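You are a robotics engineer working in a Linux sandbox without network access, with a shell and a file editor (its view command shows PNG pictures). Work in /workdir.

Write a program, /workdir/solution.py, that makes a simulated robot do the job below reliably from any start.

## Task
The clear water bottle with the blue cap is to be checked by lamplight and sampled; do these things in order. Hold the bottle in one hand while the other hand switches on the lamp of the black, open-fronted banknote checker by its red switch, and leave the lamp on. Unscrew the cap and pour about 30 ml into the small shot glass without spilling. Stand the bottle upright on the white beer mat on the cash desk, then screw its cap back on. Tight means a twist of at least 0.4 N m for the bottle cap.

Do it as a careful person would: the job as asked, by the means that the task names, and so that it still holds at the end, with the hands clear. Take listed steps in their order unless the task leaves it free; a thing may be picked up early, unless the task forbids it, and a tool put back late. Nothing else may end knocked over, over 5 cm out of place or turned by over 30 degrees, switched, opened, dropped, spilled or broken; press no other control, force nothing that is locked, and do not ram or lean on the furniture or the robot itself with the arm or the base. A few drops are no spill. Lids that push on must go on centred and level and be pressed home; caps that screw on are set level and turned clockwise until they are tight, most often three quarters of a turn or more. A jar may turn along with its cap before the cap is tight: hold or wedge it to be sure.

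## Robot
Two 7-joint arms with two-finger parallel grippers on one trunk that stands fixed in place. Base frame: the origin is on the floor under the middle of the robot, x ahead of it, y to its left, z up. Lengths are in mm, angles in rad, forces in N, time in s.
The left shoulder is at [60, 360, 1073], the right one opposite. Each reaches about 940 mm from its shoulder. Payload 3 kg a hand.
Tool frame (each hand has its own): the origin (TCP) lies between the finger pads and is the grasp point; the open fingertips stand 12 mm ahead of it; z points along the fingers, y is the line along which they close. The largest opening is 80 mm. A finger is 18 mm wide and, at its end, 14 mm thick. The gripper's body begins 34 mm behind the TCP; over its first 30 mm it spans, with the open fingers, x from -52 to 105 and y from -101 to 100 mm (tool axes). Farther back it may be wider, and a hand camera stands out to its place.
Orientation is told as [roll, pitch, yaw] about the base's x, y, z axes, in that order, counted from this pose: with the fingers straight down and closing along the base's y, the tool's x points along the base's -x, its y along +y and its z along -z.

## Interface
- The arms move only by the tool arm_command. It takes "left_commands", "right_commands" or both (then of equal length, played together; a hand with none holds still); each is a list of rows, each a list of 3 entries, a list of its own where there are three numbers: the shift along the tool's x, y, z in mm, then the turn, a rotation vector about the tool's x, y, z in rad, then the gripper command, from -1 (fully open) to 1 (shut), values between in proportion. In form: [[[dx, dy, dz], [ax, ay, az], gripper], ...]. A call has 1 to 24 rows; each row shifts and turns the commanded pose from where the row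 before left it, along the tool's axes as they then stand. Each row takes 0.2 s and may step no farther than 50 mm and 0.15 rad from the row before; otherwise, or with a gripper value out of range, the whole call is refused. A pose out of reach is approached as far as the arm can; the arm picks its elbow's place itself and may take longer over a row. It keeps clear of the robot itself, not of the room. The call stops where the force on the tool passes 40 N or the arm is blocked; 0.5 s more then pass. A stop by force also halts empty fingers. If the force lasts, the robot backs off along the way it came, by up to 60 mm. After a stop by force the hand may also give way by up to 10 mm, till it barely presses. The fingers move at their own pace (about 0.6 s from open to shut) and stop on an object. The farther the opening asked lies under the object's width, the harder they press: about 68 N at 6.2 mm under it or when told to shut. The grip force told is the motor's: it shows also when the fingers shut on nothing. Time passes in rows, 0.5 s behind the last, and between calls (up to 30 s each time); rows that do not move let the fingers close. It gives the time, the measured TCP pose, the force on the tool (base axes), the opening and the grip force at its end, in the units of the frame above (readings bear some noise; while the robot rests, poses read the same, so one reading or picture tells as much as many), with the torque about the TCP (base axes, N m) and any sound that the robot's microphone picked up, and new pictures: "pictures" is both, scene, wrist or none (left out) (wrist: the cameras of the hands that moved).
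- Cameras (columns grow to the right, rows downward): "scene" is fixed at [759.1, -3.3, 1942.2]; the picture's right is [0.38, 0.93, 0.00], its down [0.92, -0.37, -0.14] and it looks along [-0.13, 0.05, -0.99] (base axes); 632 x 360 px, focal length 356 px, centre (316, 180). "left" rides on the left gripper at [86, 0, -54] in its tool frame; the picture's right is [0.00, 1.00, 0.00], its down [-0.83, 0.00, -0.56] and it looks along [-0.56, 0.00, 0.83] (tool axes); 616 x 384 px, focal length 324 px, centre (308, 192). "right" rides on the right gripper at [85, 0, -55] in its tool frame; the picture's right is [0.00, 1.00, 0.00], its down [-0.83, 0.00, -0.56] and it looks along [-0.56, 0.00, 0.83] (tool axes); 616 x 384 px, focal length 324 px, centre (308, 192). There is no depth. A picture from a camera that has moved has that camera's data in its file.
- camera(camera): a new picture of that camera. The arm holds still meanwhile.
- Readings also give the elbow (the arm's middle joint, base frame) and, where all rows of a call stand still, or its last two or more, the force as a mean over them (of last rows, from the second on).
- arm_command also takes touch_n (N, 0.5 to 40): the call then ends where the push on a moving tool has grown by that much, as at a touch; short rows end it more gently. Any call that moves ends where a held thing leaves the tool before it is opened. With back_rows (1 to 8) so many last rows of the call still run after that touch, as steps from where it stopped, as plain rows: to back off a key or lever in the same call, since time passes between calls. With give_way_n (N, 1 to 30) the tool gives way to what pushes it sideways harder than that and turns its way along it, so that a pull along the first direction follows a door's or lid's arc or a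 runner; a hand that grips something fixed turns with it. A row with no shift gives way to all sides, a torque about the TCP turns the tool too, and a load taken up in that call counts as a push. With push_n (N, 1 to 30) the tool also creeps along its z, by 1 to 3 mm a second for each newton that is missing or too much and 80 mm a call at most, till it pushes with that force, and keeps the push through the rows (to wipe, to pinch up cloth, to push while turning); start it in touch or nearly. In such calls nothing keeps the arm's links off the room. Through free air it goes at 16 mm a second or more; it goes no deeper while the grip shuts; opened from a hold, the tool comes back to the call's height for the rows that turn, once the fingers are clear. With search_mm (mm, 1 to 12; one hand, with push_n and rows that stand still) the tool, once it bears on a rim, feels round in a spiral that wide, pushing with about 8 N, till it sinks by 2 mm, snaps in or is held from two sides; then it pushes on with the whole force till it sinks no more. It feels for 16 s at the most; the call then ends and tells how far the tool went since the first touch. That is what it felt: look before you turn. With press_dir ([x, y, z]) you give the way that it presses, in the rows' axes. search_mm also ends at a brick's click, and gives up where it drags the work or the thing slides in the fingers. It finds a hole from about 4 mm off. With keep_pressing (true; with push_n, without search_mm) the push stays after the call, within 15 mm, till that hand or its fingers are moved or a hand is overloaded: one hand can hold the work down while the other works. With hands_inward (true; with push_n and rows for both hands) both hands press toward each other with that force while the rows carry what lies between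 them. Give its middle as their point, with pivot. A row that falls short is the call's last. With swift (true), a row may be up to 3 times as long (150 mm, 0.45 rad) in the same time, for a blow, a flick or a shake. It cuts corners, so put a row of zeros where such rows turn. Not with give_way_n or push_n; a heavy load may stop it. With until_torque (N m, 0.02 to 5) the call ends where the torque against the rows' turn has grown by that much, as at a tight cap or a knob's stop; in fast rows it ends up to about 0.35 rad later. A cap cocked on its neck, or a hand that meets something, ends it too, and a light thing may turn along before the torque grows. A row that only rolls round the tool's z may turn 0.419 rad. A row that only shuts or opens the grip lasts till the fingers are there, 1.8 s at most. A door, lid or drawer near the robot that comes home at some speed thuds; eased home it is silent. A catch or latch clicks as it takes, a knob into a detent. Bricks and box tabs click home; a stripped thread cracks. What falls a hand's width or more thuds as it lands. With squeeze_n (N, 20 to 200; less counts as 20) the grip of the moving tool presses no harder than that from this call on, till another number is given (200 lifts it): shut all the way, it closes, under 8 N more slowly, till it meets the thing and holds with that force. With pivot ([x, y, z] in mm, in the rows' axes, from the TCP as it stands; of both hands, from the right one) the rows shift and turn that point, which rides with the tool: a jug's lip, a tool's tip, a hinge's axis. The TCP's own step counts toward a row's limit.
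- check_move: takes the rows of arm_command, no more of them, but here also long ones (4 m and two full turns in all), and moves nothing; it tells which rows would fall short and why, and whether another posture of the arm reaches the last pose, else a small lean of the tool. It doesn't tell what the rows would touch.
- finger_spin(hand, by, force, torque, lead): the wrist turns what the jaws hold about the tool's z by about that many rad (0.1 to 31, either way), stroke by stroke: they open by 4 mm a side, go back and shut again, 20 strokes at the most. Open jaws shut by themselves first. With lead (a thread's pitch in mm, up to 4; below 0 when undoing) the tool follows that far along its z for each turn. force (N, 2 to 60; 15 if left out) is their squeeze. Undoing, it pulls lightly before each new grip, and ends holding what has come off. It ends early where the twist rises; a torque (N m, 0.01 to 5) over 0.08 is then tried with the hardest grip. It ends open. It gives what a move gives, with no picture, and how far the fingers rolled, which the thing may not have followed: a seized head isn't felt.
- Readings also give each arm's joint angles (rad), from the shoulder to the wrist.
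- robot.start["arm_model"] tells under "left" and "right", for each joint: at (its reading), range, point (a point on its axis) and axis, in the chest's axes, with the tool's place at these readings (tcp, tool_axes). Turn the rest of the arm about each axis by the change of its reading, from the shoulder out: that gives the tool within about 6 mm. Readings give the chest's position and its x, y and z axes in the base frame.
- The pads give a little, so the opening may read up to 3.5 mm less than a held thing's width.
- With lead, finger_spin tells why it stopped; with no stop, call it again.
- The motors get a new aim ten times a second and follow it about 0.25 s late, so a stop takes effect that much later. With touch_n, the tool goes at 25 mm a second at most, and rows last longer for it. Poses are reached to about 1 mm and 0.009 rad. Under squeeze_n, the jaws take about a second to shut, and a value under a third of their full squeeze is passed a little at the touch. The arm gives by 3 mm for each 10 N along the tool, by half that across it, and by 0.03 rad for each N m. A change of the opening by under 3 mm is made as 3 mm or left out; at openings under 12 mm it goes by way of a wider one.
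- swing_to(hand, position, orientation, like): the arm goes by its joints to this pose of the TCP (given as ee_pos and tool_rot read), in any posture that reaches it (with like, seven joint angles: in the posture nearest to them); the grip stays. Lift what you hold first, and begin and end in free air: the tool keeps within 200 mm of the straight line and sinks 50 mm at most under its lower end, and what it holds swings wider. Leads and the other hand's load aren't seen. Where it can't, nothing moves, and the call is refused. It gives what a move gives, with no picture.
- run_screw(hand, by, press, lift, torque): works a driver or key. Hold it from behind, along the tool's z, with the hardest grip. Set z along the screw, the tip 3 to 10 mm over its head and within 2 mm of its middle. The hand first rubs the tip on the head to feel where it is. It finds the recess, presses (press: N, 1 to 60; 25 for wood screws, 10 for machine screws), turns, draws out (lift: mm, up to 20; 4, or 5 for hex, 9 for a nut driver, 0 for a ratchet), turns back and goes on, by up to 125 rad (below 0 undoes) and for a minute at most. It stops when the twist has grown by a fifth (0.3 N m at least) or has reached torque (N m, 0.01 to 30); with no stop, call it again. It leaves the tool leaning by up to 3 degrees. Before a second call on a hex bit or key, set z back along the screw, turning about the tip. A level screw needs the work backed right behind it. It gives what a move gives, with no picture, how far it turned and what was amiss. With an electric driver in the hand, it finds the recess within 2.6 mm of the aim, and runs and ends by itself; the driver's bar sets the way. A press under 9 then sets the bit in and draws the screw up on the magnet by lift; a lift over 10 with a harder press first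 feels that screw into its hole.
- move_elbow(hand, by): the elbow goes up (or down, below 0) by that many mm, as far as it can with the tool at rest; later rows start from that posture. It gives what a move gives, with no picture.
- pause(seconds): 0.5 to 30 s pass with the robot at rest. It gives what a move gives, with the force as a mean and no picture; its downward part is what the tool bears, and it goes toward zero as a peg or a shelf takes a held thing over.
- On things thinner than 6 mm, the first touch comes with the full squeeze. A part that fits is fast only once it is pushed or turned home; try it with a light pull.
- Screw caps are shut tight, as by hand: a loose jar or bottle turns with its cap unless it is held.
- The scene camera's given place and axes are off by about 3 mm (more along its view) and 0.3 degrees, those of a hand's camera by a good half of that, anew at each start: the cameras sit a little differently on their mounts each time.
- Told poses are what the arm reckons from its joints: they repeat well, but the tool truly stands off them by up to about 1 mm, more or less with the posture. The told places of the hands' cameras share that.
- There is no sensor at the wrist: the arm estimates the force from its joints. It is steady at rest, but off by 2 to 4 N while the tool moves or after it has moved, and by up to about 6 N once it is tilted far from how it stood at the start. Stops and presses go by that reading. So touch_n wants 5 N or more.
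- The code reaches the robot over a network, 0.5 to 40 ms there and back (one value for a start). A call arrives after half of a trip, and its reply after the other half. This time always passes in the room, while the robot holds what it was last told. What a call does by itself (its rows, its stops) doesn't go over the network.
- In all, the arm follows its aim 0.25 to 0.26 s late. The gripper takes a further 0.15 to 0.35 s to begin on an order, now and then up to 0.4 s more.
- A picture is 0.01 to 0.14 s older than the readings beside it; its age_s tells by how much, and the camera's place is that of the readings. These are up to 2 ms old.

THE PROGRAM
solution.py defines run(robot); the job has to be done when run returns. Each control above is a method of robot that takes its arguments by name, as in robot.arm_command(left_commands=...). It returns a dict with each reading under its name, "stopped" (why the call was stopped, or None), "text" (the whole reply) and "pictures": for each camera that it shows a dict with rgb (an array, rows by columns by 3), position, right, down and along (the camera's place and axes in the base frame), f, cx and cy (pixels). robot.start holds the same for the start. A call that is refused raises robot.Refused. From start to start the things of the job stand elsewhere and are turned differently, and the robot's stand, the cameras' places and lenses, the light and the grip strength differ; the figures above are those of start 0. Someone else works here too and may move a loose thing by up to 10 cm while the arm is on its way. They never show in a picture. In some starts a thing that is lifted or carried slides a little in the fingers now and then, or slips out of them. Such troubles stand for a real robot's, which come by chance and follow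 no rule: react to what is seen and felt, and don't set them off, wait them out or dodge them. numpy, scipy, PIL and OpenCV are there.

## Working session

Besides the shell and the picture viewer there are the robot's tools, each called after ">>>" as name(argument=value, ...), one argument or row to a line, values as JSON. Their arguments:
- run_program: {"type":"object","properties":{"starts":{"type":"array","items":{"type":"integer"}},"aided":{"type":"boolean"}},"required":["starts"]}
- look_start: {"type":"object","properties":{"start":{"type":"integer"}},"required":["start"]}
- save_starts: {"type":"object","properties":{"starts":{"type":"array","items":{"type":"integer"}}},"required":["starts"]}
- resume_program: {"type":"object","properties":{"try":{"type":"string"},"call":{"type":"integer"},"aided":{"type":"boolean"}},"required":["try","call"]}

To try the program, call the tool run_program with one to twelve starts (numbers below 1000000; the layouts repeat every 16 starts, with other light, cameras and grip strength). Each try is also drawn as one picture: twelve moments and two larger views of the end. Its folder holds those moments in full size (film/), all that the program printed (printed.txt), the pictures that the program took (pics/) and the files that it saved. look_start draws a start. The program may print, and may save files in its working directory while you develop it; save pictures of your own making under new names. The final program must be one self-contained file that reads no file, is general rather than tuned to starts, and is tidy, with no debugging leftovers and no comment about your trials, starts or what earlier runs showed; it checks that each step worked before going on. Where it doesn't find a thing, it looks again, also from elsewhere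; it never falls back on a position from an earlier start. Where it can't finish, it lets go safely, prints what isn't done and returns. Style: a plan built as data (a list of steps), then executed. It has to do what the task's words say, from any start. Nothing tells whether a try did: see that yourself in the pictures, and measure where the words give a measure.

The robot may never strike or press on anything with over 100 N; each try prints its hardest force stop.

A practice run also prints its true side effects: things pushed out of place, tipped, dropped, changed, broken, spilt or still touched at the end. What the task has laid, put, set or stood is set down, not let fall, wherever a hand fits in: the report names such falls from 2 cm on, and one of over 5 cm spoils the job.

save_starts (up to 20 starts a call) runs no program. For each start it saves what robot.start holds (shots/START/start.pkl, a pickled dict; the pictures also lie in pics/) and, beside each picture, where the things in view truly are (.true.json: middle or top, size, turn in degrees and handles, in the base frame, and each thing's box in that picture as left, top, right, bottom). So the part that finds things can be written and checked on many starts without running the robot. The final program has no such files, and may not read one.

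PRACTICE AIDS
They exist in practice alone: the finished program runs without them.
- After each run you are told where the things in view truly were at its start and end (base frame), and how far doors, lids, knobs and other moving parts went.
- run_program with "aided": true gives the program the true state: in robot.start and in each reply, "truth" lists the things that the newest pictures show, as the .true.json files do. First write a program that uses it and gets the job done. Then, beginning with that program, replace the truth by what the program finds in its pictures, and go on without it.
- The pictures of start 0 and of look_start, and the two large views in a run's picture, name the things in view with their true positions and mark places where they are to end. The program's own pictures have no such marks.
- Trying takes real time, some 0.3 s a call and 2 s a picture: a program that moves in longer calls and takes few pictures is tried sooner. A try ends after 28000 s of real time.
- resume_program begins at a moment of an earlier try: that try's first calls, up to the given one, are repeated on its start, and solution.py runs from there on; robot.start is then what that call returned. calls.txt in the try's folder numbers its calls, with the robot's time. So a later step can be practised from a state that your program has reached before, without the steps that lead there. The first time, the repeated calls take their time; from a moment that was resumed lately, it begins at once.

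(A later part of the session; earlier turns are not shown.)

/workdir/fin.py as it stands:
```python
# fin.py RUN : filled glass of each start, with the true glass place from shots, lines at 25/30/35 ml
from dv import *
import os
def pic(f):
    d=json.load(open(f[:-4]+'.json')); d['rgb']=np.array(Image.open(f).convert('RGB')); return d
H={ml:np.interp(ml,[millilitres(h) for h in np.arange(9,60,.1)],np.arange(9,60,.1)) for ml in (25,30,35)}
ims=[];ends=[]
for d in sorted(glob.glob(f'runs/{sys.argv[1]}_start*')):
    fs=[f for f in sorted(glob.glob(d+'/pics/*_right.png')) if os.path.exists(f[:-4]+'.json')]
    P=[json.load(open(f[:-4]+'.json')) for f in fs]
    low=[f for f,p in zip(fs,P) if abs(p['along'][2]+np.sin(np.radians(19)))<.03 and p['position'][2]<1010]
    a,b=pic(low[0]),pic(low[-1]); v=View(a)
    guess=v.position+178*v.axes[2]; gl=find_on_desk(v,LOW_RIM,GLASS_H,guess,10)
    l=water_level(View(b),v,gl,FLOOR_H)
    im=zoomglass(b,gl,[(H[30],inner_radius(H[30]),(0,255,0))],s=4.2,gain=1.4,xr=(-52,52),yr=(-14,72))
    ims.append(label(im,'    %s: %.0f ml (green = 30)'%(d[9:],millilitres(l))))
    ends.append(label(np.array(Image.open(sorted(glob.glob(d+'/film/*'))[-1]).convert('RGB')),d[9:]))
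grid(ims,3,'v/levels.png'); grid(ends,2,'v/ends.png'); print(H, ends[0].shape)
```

View /workdir/v/levels.png

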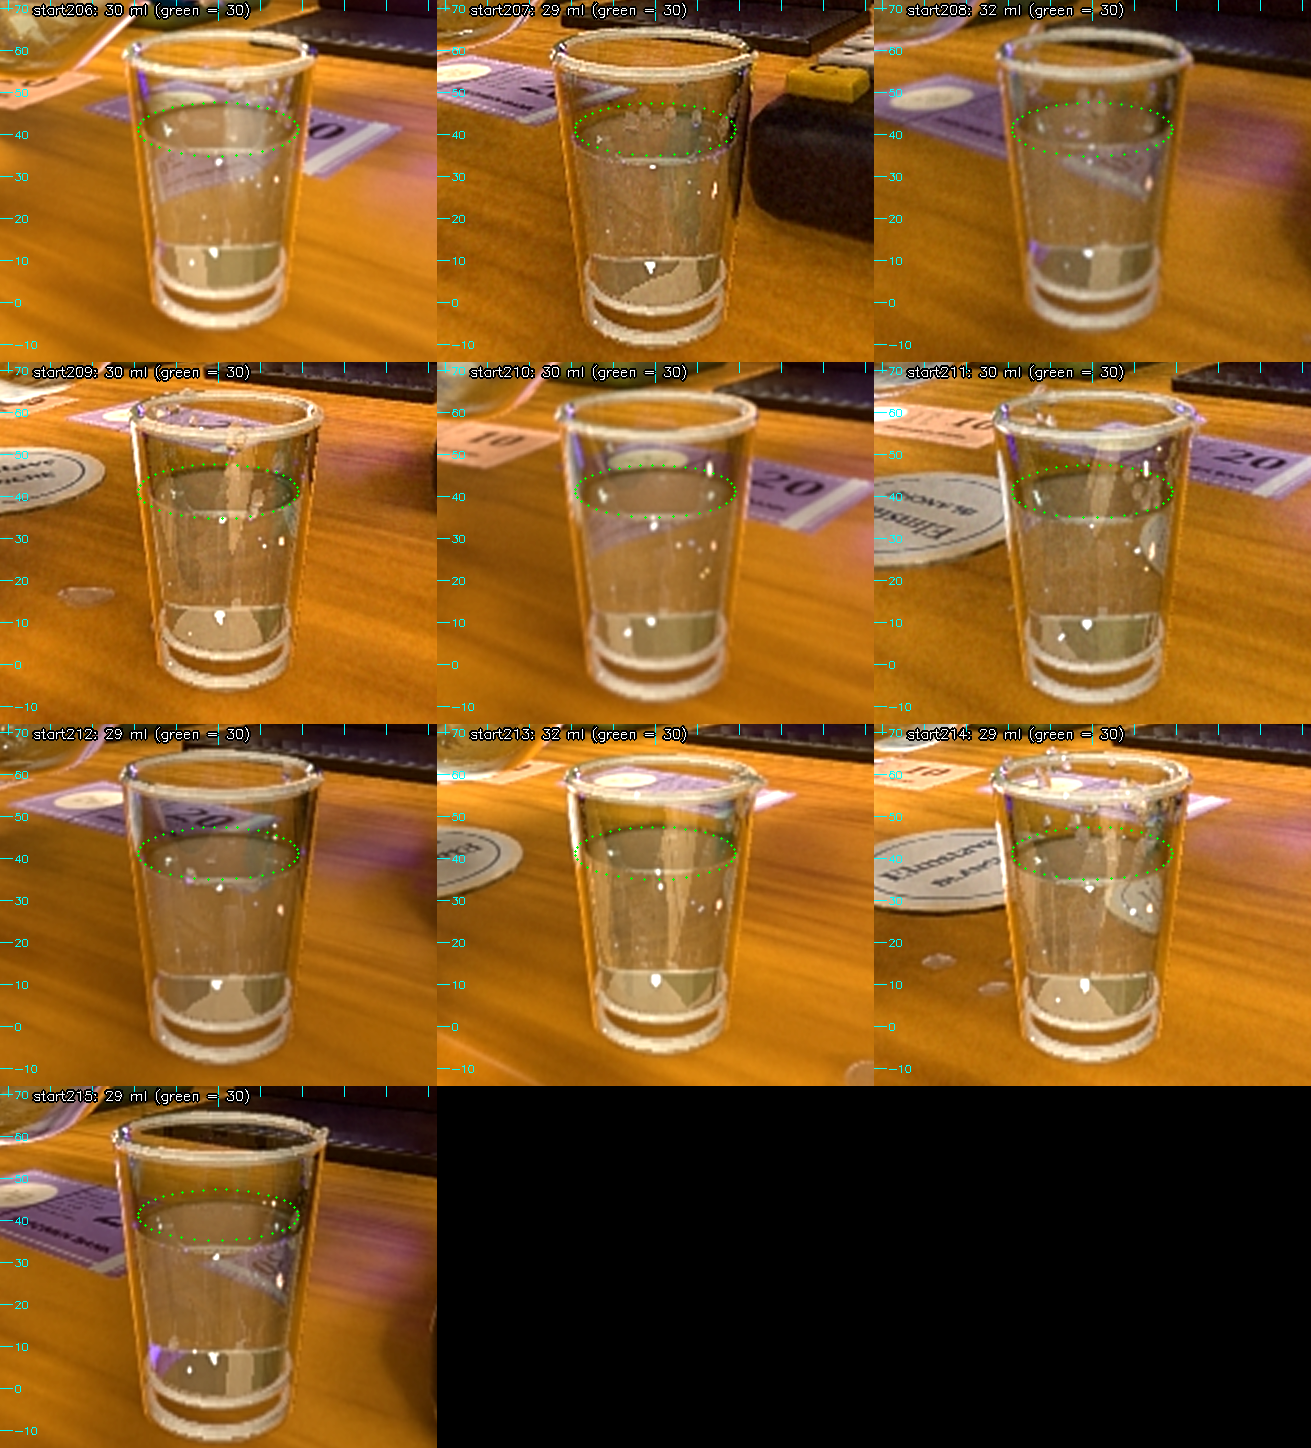

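>>> run_program(
  starts=[216,217,218,219,220,221,222,223],
  aided=false,
)

```text
start 216: the program ran to its end; ended at 273 s after 209 calls; force stops 0; side effects: none; picture: runs/040_start216/film.png
truly, at the start (base frame, mm): water bottle middle [641.0, 209.0, 1019.0], turned -77.0 degrees; note checker power switch middle [959.0, -50.0, 1021.0], turned to -25.0 degrees (shut -25.0, open 25.0); shot glass middle [655.0, -118.0, 930.0], turned 93.0 degrees; beer mat middle [625.0, 68.0, 901.0], turned 24.0 degrees; bottle cap middle [641.0, 209.0, 1132.0], turned -77.0 degrees; ink pad middle [620.0, 330.0, 906.0], turned -90.0 degrees; one-unit coin middle [600.0, 415.0, 901.0], turned -107.0 degrees; one-unit coin middle [600.0, 450.0, 901.0], turned -60.0 degrees; brass token middle [640.0, 450.0, 901.0], turned -88.0 degrees; two-unit coin middle [600.0, 485.0, 901.0], turned 15.0 degrees; brass token middle [640.0, 485.0, 901.0], turned 59.0 degrees; banknote without a foil stripe middle [750.0, 200.0, 900.0], its own corners [[709.0, 261.0, 900.0], [723.0, 132.0, 900.0], [791.0, 139.0, 900.0], [777.0, 268.0, 900.0]], 100% lying open
truly, at the end (base frame, mm): water bottle middle [625.0, 75.0, 1021.0], turned -107.0 degrees; note checker power switch middle [960.0, -50.0, 1033.0], turned to 24.9 degrees (shut -25.0, open 25.0); shot glass middle [655.0, -118.0, 930.0], turned 93.0 degrees; beer mat middle [625.0, 68.0, 901.0], turned 24.0 degrees; bottle cap middle [625.0, 75.0, 1134.0], turned -81.0 degrees; card terminal clear key middle [717.0, -151.0, 939.0], slid to -0.0 (shut 0.0, open 3.0); card terminal 0 key middle [717.0, -180.0, 939.0], slid to -0.0 (shut 0.0, open 3.0); card terminal 7 key middle [744.0, -151.0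, 939.0], slid to -0.0 (shut 0.0, open 3.0); banknote without a foil stripe middle [750.0, 200.0, 900.0], its own corners [[709.0, 261.0, 900.0], [723.0, 132.0, 900.0], [791.0, 139.0, 900.0], [777.0, 268.0, 900.0]], 100% lying open; coin counter crank middle [847.0, 225.0, 945.0], turned to -0.0 degrees (shut 0.0, open 360.0); ink pad middle [620.0, 330.0, 906.0], turned -90.0 degrees; card terminal OK key middle [717.0, -209.0, 939.0], slid to -0.0 (shut 0.0, open 3.0); card terminal 8 key middle [744.0, -180.0, 939.0], slid to -0.0 (shut 0.0, open 3.0)
truly, parts that move: note checker power switch turns from -25 (shut) to 25 (open) degrees: -25 at the start, -25 to 24.9 on the way, 24.9 at the end; coin counter crank turns from 0 (shut) to 360 (open) degrees: -0 at the start, -0 to -0 on the way, -0 at the end; label printer print key slides from 0 (shut) to 3 (open) mm: -0 at the start, -0 to -0 on the way, -0 at the end; token drawer slides from 0 (shut) to 336 (open) mm: 0 at the start, 0 to 0 on the way, 0 at the end; card terminal clear key slides from 0 (shut) to 3 (open) mm: -0 at the start, -0 to -0 on the way, -0 at the end; card terminal 0 key slides from 0 (shut) to 3 (open) mm: -0 at the start, -0 to -0 on the way, -0 at the end; card terminal OK key slides from 0 (shut) to 3 (open) mm: -0 at the start, -0 to -0 on the way, -0 at the end; card terminal 1 key slides from 0 (shut) to 3 (open) mm: -0 at the start, -0 to -0 on the way, -0 at the end
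The glass holds about 34 ml.
Done.

start 217: the program ran to its end; ended at 267 s after 200 calls; force stops 0; side effects: none; picture: runs/040_start217/film.png
truly, at the start (base frame, mm): water bottle middle [754.0, 323.0, 1019.0], turned 172.0 degrees; note checker power switch middle [959.0, -100.0, 1021.0], turned to -25.0 degrees (shut -25.0, open 25.0); shot glass middle [584.0, -138.0, 930.0], turned -60.0 degrees; beer mat middle [611.0, 12.0, 901.0], turned -94.0 degrees; bottle cap middle [754.0, 323.0, 1132.0], turned 172.0 degrees; card terminal clear key middle [717.0, -201.0, 939.0], slid to -0.0 (shut 0.0, open 3.0); card terminal 0 key middle [717.0, -230.0, 939.0], slid to -0.0 (shut 0.0, open 3.0); till coffee key middle [800.0, -420.0, 1085.0], slid to -0.0 (shut 0.0, open 3.0); card terminal OK key middle [717.0, -259.0, 939.0], slid to -0.0 (shut 0.0, open 3.0); payment card middle [610.0, -270.0, 900.0], turned -90.0 degrees; card terminal 7 key middle [744.0, -201.0, 939.0], slid to -0.0 (shut 0.0, open 3.0); card terminal 8 key middle [744.0, -230.0, 939.0], slid to -0.0 (shut 0.0, open 3.0); card terminal 9 key middle [744.0, -259.0, 939.0], slid to -0.0 (shut 0.0, open 3.0)
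truly, at the end (base frame, mm): water bottle middle [606.0, 14.0, 1021.0], turned 116.0 degrees; note checker power switch middle [959.0, -100.0, 1033.0], turned to 24.9 degrees (shut -25.0, open 25.0); shot glass middle [584.0, -138.0, 930.0], turned -60.0 degrees; beer mat middle [611.0, 12.0, 901.0], turned -94.0 degrees; bottle cap middle [606.0, 14.0, 1134.0], turned 133.0 degrees; card terminal clear key middle [717.0, -201.0, 939.0], slid to -0.0 (shut 0.0, open 3.0); ink pad middle [620.0, 280.0, 906.0], turned -90.0 degrees; banknote without a foil stripe middle [750.0, 150.0, 900.0], its own corners [[709.0, 211.0, 900.0], [723.0, 82.0, 900.0], [791.0, 89.0, 900.0], [777.0, 218.0, 900.0]], 100% lying open; coin counter crank middle [847.0, 175.0, 945.0], turned to -0.0 degrees (shut 0.0, open 360.0); card terminal 0 key middle [717.0, -230.0, 939.0], slid to -0.0 (shut 0.0, open 3.0)
truly, parts that move: note checker power switch turns from -25 (shut) to 25 (open) degrees: -25 at the start, -25 to 24.9 on the way, 24.9 at the end; card terminal clear key slides from 0 (shut) to 3 (open) mm: -0 at the start, -0 to -0 on the way, -0 at the end; card terminal 0 key slides from 0 (shut) to 3 (open) mm: -0 at the start, -0 to -0 on the way, -0 at the end; till coffee key slides from 0 (shut) to 3 (open) mm: -0 at the start, -0 to -0 on the way, -0 at the end; card terminal OK key slides from 0 (shut) to 3 (open) mm: -0 at the start, -0 to -0 on the way, -0 at the end; card terminal 7 key slides from 0 (shut) to 3 (open) mm: -0 at the start, -0 to -0 on the way, -0 at the end; card terminal 8 key slides from 0 (shut) to 3 (open) mm: -0 at the start, -0 to -0 on the way, -0 at the end; card terminal 9 key slides from 0 (shut) to 3 (open) mm: -0 at the start, -0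 to -0 on the way, -0 at the end
The glass holds about 29 ml.
Done.

start 218: the program ran to its end; ended at 281 s after 218 calls; force stops 0; side effects: none; picture: runs/040_start218/film.png
truly, at the start (base frame, mm): water bottle middle [801.0, 337.0, 1019.0], turned 63.0 degrees; note checker power switch middle [959.0, -50.0, 1021.0], turned to -25.0 degrees (shut -25.0, open 25.0); shot glass middle [630.0, -105.0, 930.0], turned -80.0 degrees; beer mat middle [649.0, 29.0, 901.0], turned -148.0 degrees; bottle cap middle [801.0, 337.0, 1132.0], turned 63.0 degrees; ink pad middle [620.0, 330.0, 906.0], turned -90.0 degrees; card terminal clear key middle [717.0, -151.0, 939.0], slid to -0.0 (shut 0.0, open 3.0); one-unit coin middle [600.0, 415.0, 901.0], turned -107.0 degrees; payment card middle [610.0, -220.0, 900.0], turned -90.0 degrees; card terminal 0 key middle [717.0, -180.0, 939.0], slid to -0.0 (shut 0.0, open 3.0); one-unit coin middle [600.0, 450.0, 901.0], turned -60.0 degrees; card terminal OK key middle [717.0, -209.0, 939.0], slid to -0.0 (shut 0.0, open 3.0); card terminal 7 key middle [744.0, -151.0, 939.0], slid to -0.0 (shut 0.0, open 3.0); two-unit coin middle [600.0, 485.0, 901.0], turned 15.0 degrees; card terminal 8 key middle [744.0, -180.0, 939.0], slid to -0.0 (shut 0.0, open 3.0); brass token middle [640.0, 450.0, 901.0], turned -88.0 degrees
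truly, at the end (base frame, mm): water bottle middle [651.0, 35.0, 1021.0], turned 17.0 degrees; note checker power switch middle [959.0, -50.0, 1033.0], turned to 24.9 degrees (shut -25.0, open 25.0); shot glass middle [630.0, -105.0, 930.0], turned -80.0 degrees; beer mat middle [649.0, 29.0, 901.0], turned -148.0 degrees; bottle cap middle [651.0, 35.0, 1134.0], turned 33.0 degrees; card terminal clear key middle [717.0, -151.0, 939.0], slid to -0.0 (shut 0.0, open 3.0); card terminal 0 key middle [717.0, -180.0, 939.0], slid to -0.0 (shut 0.0, open 3.0); card terminal 7 key middle [744.0, -151.0, 939.0], slid to -0.0 (shut 0.0, open 3.0); card terminal OK key middle [717.0, -209.0, 939.0], slid to -0.0 (shut 0.0, open 3.0); card terminal 8 key middle [744.0, -180.0, 939.0], slid to -0.0 (shut 0.0, open 3.0); coin counter crank middle [847.0, 225.0, 945.0], turned to -0.0 degrees (shut 0.0, open 360.0); banknote without a foil stripe middle [750.0, 200.0, 900.0], its own corners [[709.0, 261.0, 900.0], [723.0, 132.0, 900.0], [791.0, 139.0, 900.0], [777.0, 268.0, 900.0]], 100% lying open; card terminal 4 key middle [771.0, -151.0, 939.0], slid to -0.0 (shut 0.0, open 3.0); payment card middle [610.0, -220.0, 900.0], turned -90.0 degrees; card terminal 9 key middle [744.0, -209.0, 939.0], slid to -0.0 (shut 0.0, open 3.0); card terminal 5 key middle [771.0, -180.0, 939.0], slid to -0.0 (shut 0.0, open 3.0)
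truly, parts that move: note checker power switch turns from -25 (shut) to 25 (open) degrees: -25 at the start, -25 to 24.9 on the way, 24.9 at the end; card terminal clear key slides from 0 (shut) to 3 (open) mm: -0 at the start, -0 to -0 on the way, -0 at the end; card terminal 0 key slides from 0 (shut) to 3 (open) mm: -0 at the start, -0 to -0 on the way, -0 at the end; card terminal OK key slides from 0 (shut) to 3 (open) mm: -0 at the start, -0 to -0 on the way, -0 at the end; card terminal 7 key slides from 0 (shut) to 3 (open) mm: -0 at the start, -0 to -0 on the way, -0 at the end; card terminal 8 key slides from 0 (shut) to 3 (open) mm: -0 at the start, -0 to -0 on the way, -0 at the end; label printer print key slides from 0 (shut) to 3 (open) mm: -0 at the start, -0 to -0 on the way, -0 at the end; coin counter crank turns from 0 (shut) to 360 (open) degrees: -0 at the start, -0 to -0 on the way, -0 at the end
The glass holds about 30 ml.
Done.

start 219: the program ran to its end; ended at 294 s after 218 calls; force stops 0; side effects: none; picture: runs/040_start219/film.png
truly, at the start (base frame, mm): water bottle middle [804.0, 274.0, 1019.0], turned -179.0 degrees; note checker power switch middle [959.0, -100.0, 1021.0], turned to -25.0 degrees (shut -25.0, open 25.0); shot glass middle [622.0, -56.0, 930.0], turned 142.0 degrees; beer mat middle [569.0, 162.0, 901.0], turned -97.0 degrees
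truly, at the end (base frame, mm): water bottle middle [571.0, 160.0, 1021.0], turned 133.0 degrees; note checker power switch middle [960.0, -100.0, 1033.0], turned to 24.9 degrees (shut -25.0, open 25.0); shot glass middle [622.0, -56.0, 930.0], turned 142.0 degrees; beer mat middle [569.0, 162.0, 901.0], turned -97.0 degrees; bottle cap middle [571.0, 160.0, 1134.0], turned 143.0 degrees; ink pad middle [620.0, 280.0, 906.0], turned -90.0 degrees; one-unit coin middle [600.0, 365.0, 901.0], turned -107.0 degrees; one-unit coin middle [600.0, 400.0, 901.0], turned -60.0 degrees; brass token middle [640.0, 400.0, 901.0], turned -88.0 degrees
truly, parts that move: note checker power switch turns from -25 (shut) to 25 (open) degrees: -25 at the start, -25 to 24.9 on the way, 24.9 at the end; label printer print key slides from 0 (shut) to 3 (open) mm: -0 at the start, -0 to -0 on the way, -0 at the end; coin counter crank turns from 0 (shut) to 360 (open) degrees: -0 at the start, -0 to -0 on the way, -0 at the end; card terminal 1 key slides from 0 (shut) to 3 (open) mm: -0 at the start, -0 to -0 on the way, -0 at the end; card terminal 4 key slides from 0 (shut) to 3 (open) mm: -0 at the start, -0 to -0 on the way, -0 at the end; card terminal 2 key slides from 0 (shut) to 3 (open) mm: -0 at the start, -0 to -0 on the way, -0 at the end; card terminal 7 key slides from 0 (shut) to 3 (open) mm: -0 at the start, -0 to -0 on the way, -0 at the end; card terminal 5 key slides from 0 (shut) to 3 (open) mm: -0 at the start, -0 to -0 on the way, -0 at the end
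The glass holds about 32 ml.
Done.

start 220: the program ran to its end; ended at 278 s after 213 calls; force stops 0; side effects: none; picture: runs/040_start220/film.png
truly, at the start (base frame, mm): water bottle middle [782.0, 216.0, 1019.0], turned 158.0 degrees; note checker power switch middle [959.0, -150.0, 1021.0], turned to -25.0 degrees (shut -25.0, open 25.0); shot glass middle [618.0, -153.0, 930.0], turned 82.0 degrees; beer mat middle [599.0, 30.0, 901.0], turned 159.0 degrees; bottle cap middle [782.0, 216.0, 1132.0], turned 158.0 degrees; card terminal clear key middle [717.0, -251.0, 939.0], slid to -0.0 (shut 0.0, open 3.0); card terminal 0 key middle [717.0, -280.0, 939.0], slid to -0.0 (shut 0.0, open 3.0); card terminal 7 key middle [744.0, -251.0, 939.0], slid to -0.0 (shut 0.0, open 3.0); card terminal OK key middle [717.0, -309.0, 939.0], slid to -0.0 (shut 0.0, open 3.0); payment card middle [610.0, -320.0, 900.0], turned -90.0 degrees; card terminal 8 key middle [744.0, -280.0, 939.0], slid to -0.0 (shut 0.0, open 3.0); card terminal 9 key middle [744.0, -309.0, 939.0], slid to -0.0 (shut 0.0, open 3.0); card terminal 4 key middle [771.0, -251.0, 939.0], slid to -0.0 (shut 0.0, open 3.0); card terminal 5 key middle [771.0, -280.0, 939.0], slid to -0.0 (shut 0.0, open 3.0); ink pad middle [620.0, 230.0, 906.0], turned -90.0 degrees; card terminal 6 key middle [771.0, -309.0, 939.0], slid to -0.0 (shut 0.0, open 3.0)
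truly, at the end (base frame, mm): water bottle middle [595.0, 31.0, 1021.0], turned 107.0 degrees; note checker power switch middle [959.0, -150.0, 1033.0], turned to 24.9 degrees (shut -25.0, open 25.0); shot glass middle [618.0, -153.0, 930.0], turned 82.0 degrees; beer mat middle [599.0, 30.0, 901.0], turned 159.0 degrees; bottle cap middle [595.0, 31.0, 1134.0], turned 132.0 degrees; ink pad middle [620.0, 230.0, 906.0], turned -90.0 degrees; banknote without a foil stripe middle [750.0, 100.0, 900.0], its own corners [[709.0, 161.0, 900.0], [723.0, 32.0, 900.0], [791.0, 39.0, 900.0], [777.0, 168.0, 900.0]], 100% lying open
truly, parts that move: note checker power switch turns from -25 (shut) to 25 (open) degrees: -25 at the start, -25 to 24.9 on the way, 24.9 at the end; card terminal clear key slides from 0 (shut) to 3 (open) mm: -0 at the start, -0 to -0 on the way, -0 at the end; card terminal 0 key slides from 0 (shut) to 3 (open) mm: -0 at the start, -0 to -0 on the way, -0 at the end; card terminal 7 key slides from 0 (shut) to 3 (open) mm: -0 at the start, -0 to -0 on the way, -0 at the end; card terminal OK key slides from 0 (shut) to 3 (open) mm: -0 at the start, -0 to -0 on the way, -0 at the end; card terminal 8 key slides from 0 (shut) to 3 (open) mm: -0 at the start, -0 to -0 on the way, -0 at the end; card terminal 9 key slides from 0 (shut) to 3 (open) mm: -0 at the start, -0 to -0 on the way, -0 at the end; card terminal 4 key slides from 0 (shut) to 3 (open) mm: -0 at the start, -0 to -0 on the way, -0 at the end
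The glass holds about 31 ml.
Done.

start 221: the program ran to its end; ended at 293 s after 218 calls; force stops 0; side effects: none; picture: runs/040_start221/film.png
truly, at the start (base frame, mm): water bottle middle [730.0, 203.0, 1019.0], turned 32.0 degrees; note checker power switch middle [959.0, -200.0, 1021.0], turned to -25.0 degrees (shut -25.0, open 25.0); shot glass middle [564.0, -216.0, 930.0], turned 127.0 degrees; beer mat middle [670.0, -204.0, 901.0], turned 95.0 degrees; bottle cap middle [730.0, 203.0, 1132.0], turned 32.0 degrees
truly, at the end (base frame, mm): water bottle middle [673.0, -203.0, 1021.0], turned -12.0 degrees; note checker power switch middle [960.0, -200.0, 1033.0], turned to 24.9 degrees (shut -25.0, open 25.0); shot glass middle [564.0, -216.0, 930.0], turned 127.0 degrees; beer mat middle [670.0, -204.0, 901.0], turned 95.0 degrees; bottle cap middle [673.0, -203.0, 1134.0], turned -16.0 degrees; card terminal clear key middle [717.0, -301.0, 939.0], slid to -0.0 (shut 0.0, open 3.0); card terminal 0 key middle [717.0, -330.0, 939.0], slid to -0.0 (shut 0.0, open 3.0); card terminal 7 key middle [744.0, -301.0, 939.0], slid to -0.0 (shut 0.0, open 3.0); banknote middle [770.0, -110.0, 900.0], its own corners [[742.0, -42.0, 900.0], [731.0, -172.0, 900.0], [798.0, -177.0, 901.0], [810.0, -48.0, 900.0]], 100% lying open; card terminal OK key middle [717.0, -359.0, 939.0], slid to -0.0 (shut 0.0, open 3.0); card terminal 8 key middle [744.0, -330.0, 939.0], slid to -0.0 (shut 0.0, open 3.0); card terminal 4 key middle [771.0, -301.0, 939.0], slid to -0.0 (shut 0.0, open 3.0); payment card middle [610.0, -370.0, 900.0], turned -90.0 degrees; card terminal 9 key middle [744.0, -359.0, 939.0], slid to -0.0 (shut 0.0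, open 3.0); card terminal 1 key middle [798.0, -301.0, 939.0], slid to -0.0 (shut 0.0, open 3.0); card terminal 5 key middle [771.0, -330.0, 939.0], slid to -0.0 (shut 0.0, open 3.0)
truly, parts that move: note checker power switch turns from -25 (shut) to 25 (open) degrees: -25 at the start, -25 to 24.9 on the way, 24.9 at the end; label printer print key slides from 0 (shut) to 3 (open) mm: -0 at the start, -0 to -0 on the way, -0 at the end; coin counter crank turns from 0 (shut) to 360 (open) degrees: -0 at the start, -0 to -0 on the way, -0 at the end; token drawer slides from 0 (shut) to 336 (open) mm: 0 at the start, 0 to 0 on the way, 0 at the end; card terminal clear key slides from 0 (shut) to 3 (open) mm: -0 at the start, -0 to -0 on the way, -0 at the end; card terminal 1 key slides from 0 (shut) to 3 (open) mm: -0 at the start, -0 to -0 on the way, -0 at the end; card terminal 4 key slides from 0 (shut) to 3 (open) mm: -0 at the start, -0 to -0 on the way, -0 at the end; card terminal 2 key slides from 0 (shut) to 3 (open) mm: -0 at the start, -0 to -0 on the way, -0 at the end
The glass holds about 30 ml.
Done.

start 222: the program ran to its end; ended at 284 s after 207 calls; force stops 0; side effects: none; picture: runs/040_start222/film.png
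truly, at the start (base frame, mm): water bottle middle [579.0, 135.0, 1019.0], turned 110.0 degrees; note checker power switch middle [959.0, -100.0, 1021.0], turned to -25.0 degrees (shut -25.0, open 25.0); shot glass middle [653.0, -78.0, 930.0], turned 168.0 degrees; beer mat middle [603.0, -178.0, 901.0], turned -154.0 degrees; bottle cap middle [579.0, 135.0, 1132.0], turned 110.0 degrees
truly, at the end (base frame, mm): water bottle middle [595.0, -183.0, 1021.0], turned 75.0 degrees; note checker power switch middle [960.0, -100.0, 1033.0], turned to 24.9 degrees (shut -25.0, open 25.0); shot glass middle [653.0, -78.0, 930.0], turned 168.0 degrees; beer mat middle [603.0, -178.0, 901.0], turned -154.0 degrees; bottle cap middle [595.0, -183.0, 1134.0], turned 79.0 degrees; card terminal clear key middle [717.0, -201.0, 939.0], slid to -0.0 (shut 0.0, open 3.0); card terminal 7 key middle [744.0, -201.0, 939.0], slid to -0.0 (shut 0.0, open 3.0); card terminal 0 key middle [717.0, -230.0, 939.0], slid to -0.0 (shut 0.0, open 3.0); payment card middle [610.0, -270.0, 900.0], turned -90.0 degrees; card terminal 8 key middle [744.0, -230.0, 939.0], slid to -0.0 (shut 0.0, open 3.0); card terminal 4 key middle [771.0, -201.0, 939.0], slid to -0.0 (shut 0.0, open 3.0); card terminal OK key middle [717.0, -259.0, 939.0], slid to -0.0 (shut 0.0, open 3.0); card terminal 5 key middle [771.0, -230.0, 939.0], slid to -0.0 (shut 0.0, open 3.0); card terminal 9 key middle [744.0, -259.0, 939.0], slid to -0.0 (shut 0.0, open 3.0); card terminal 1 key middle [798.0, -201.0, 939.0], slid to -0.0 (shut 0.0, open 3.0)
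truly, parts that move: note checker power switch turns from -25 (shut) to 25 (open) degrees: -25 at the start, -25 to 24.9 on the way, 24.9 at the end; coin counter crank turns from 0 (shut) to 360 (open) degrees: -0 at the start, -0 to -0 on the way, -0 at the end; token drawer slides from 0 (shut) to 336 (open) mm: 0 at the start, 0 to 0 on the way, 0 at the end; card terminal clear key slides from 0 (shut) to 3 (open) mm: -0 at the start, -0 to -0 on the way, -0 at the end; card terminal 0 key slides from 0 (shut) to 3 (open) mm: -0 at the start, -0 to -0 on the way, -0 at the end; card terminal 1 key slides from 0 (shut) to 3 (open) mm: -0 at the start, -0 to -0 on the way, -0 at the end; card terminal 4 key slides from 0 (shut) to 3 (open) mm: -0 at the start, -0 to -0 on the way, -0 at the end; card terminal 2 key slides from 0 (shut) to 3 (open) mm: -0 at the start, -0 to -0 on the way, -0 at the end
The glass holds about 28 ml.
Done.

start 223: the program ran to its end; ended at 296 s after 217 calls; force stops 0; side effects: none; picture: runs/040_start223/film.png
truly, at the start (base frame, mm): water bottle middle [564.0, 209.0, 1019.0], turned 23.0 degrees; note checker power switch middle [959.0, -50.0, 1021.0], turned to -25.0 degrees (shut -25.0, open 25.0); shot glass middle [649.0, -133.0, 930.0], turned -176.0 degrees; beer mat middle [571.0, 47.0, 901.0], turned -163.0 degrees; bottle cap middle [564.0, 209.0, 1132.0], turned 23.0 degrees; ink pad middle [620.0, 330.0, 906.0], turned -90.0 degrees; one-unit coin middle [600.0, 415.0, 901.0], turned -107.0 degrees
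truly, at the end (base frame, mm): water bottle middle [574.0, 46.0, 1021.0], turned -12.0 degrees; note checker power switch middle [959.0, -49.0, 1033.0], turned to 24.9 degrees (shut -25.0, open 25.0); shot glass middle [649.0, -133.0, 930.0], turned -176.0 degrees; beer mat middle [571.0, 47.0, 901.0], turned -163.0 degrees; bottle cap middle [574.0, 46.0, 1134.0], turned 13.0 degrees; card terminal clear key middle [717.0, -151.0, 939.0], slid to -0.0 (shut 0.0, open 3.0)
truly, parts that move: note checker power switch turns from -25 (shut) to 25 (open) degrees: -25 at the start, -25 to 24.9 on the way, 24.9 at the end; coin counter crank turns from 0 (shut) to 360 (open) degrees: -0 at the start, -0 to -0 on the way, -0 at the end; token drawer slides from 0 (shut) to 336 (open) mm: 0 at the start, 0 to 0 on the way, 0 at the end; card terminal clear key slides from 0 (shut) to 3 (open) mm: -0 at the start, -0 to -0 on the way, -0 at the end; card terminal 0 key slides from 0 (shut) to 3 (open) mm: -0 at the start, -0 to -0 on the way, -0 at the end; card terminal 1 key slides from 0 (shut) to 3 (open) mm: -0 at the start, -0 to -0 on the way, -0 at the end; card terminal 4 key slides from 0 (shut) to 3 (open) mm: -0 at the start, -0 to -0 on the way, -0 at the end; card terminal 2 key slides from 0 (shut) to 3 (open) mm: -0 at the start, -0 to -0 on the way, -0 at the end
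The glass holds about 30 ml.
Done.
```

```bash
cd /workdir; sed -i "s/grid(ims,3,'v\/levels.png')/grid(ims,4,'v\/levels.png')/; s/s=4.2,gain/s=3.3,gain/" fin.py; python3 fin.py 040; cmp solution.py final_v2.py
```

```text
{25: np.float64(37.35332475867201), 30: np.float64(41.893230436708315), 35: np.float64(46.18364937194836)} (400, 640, 3)
```

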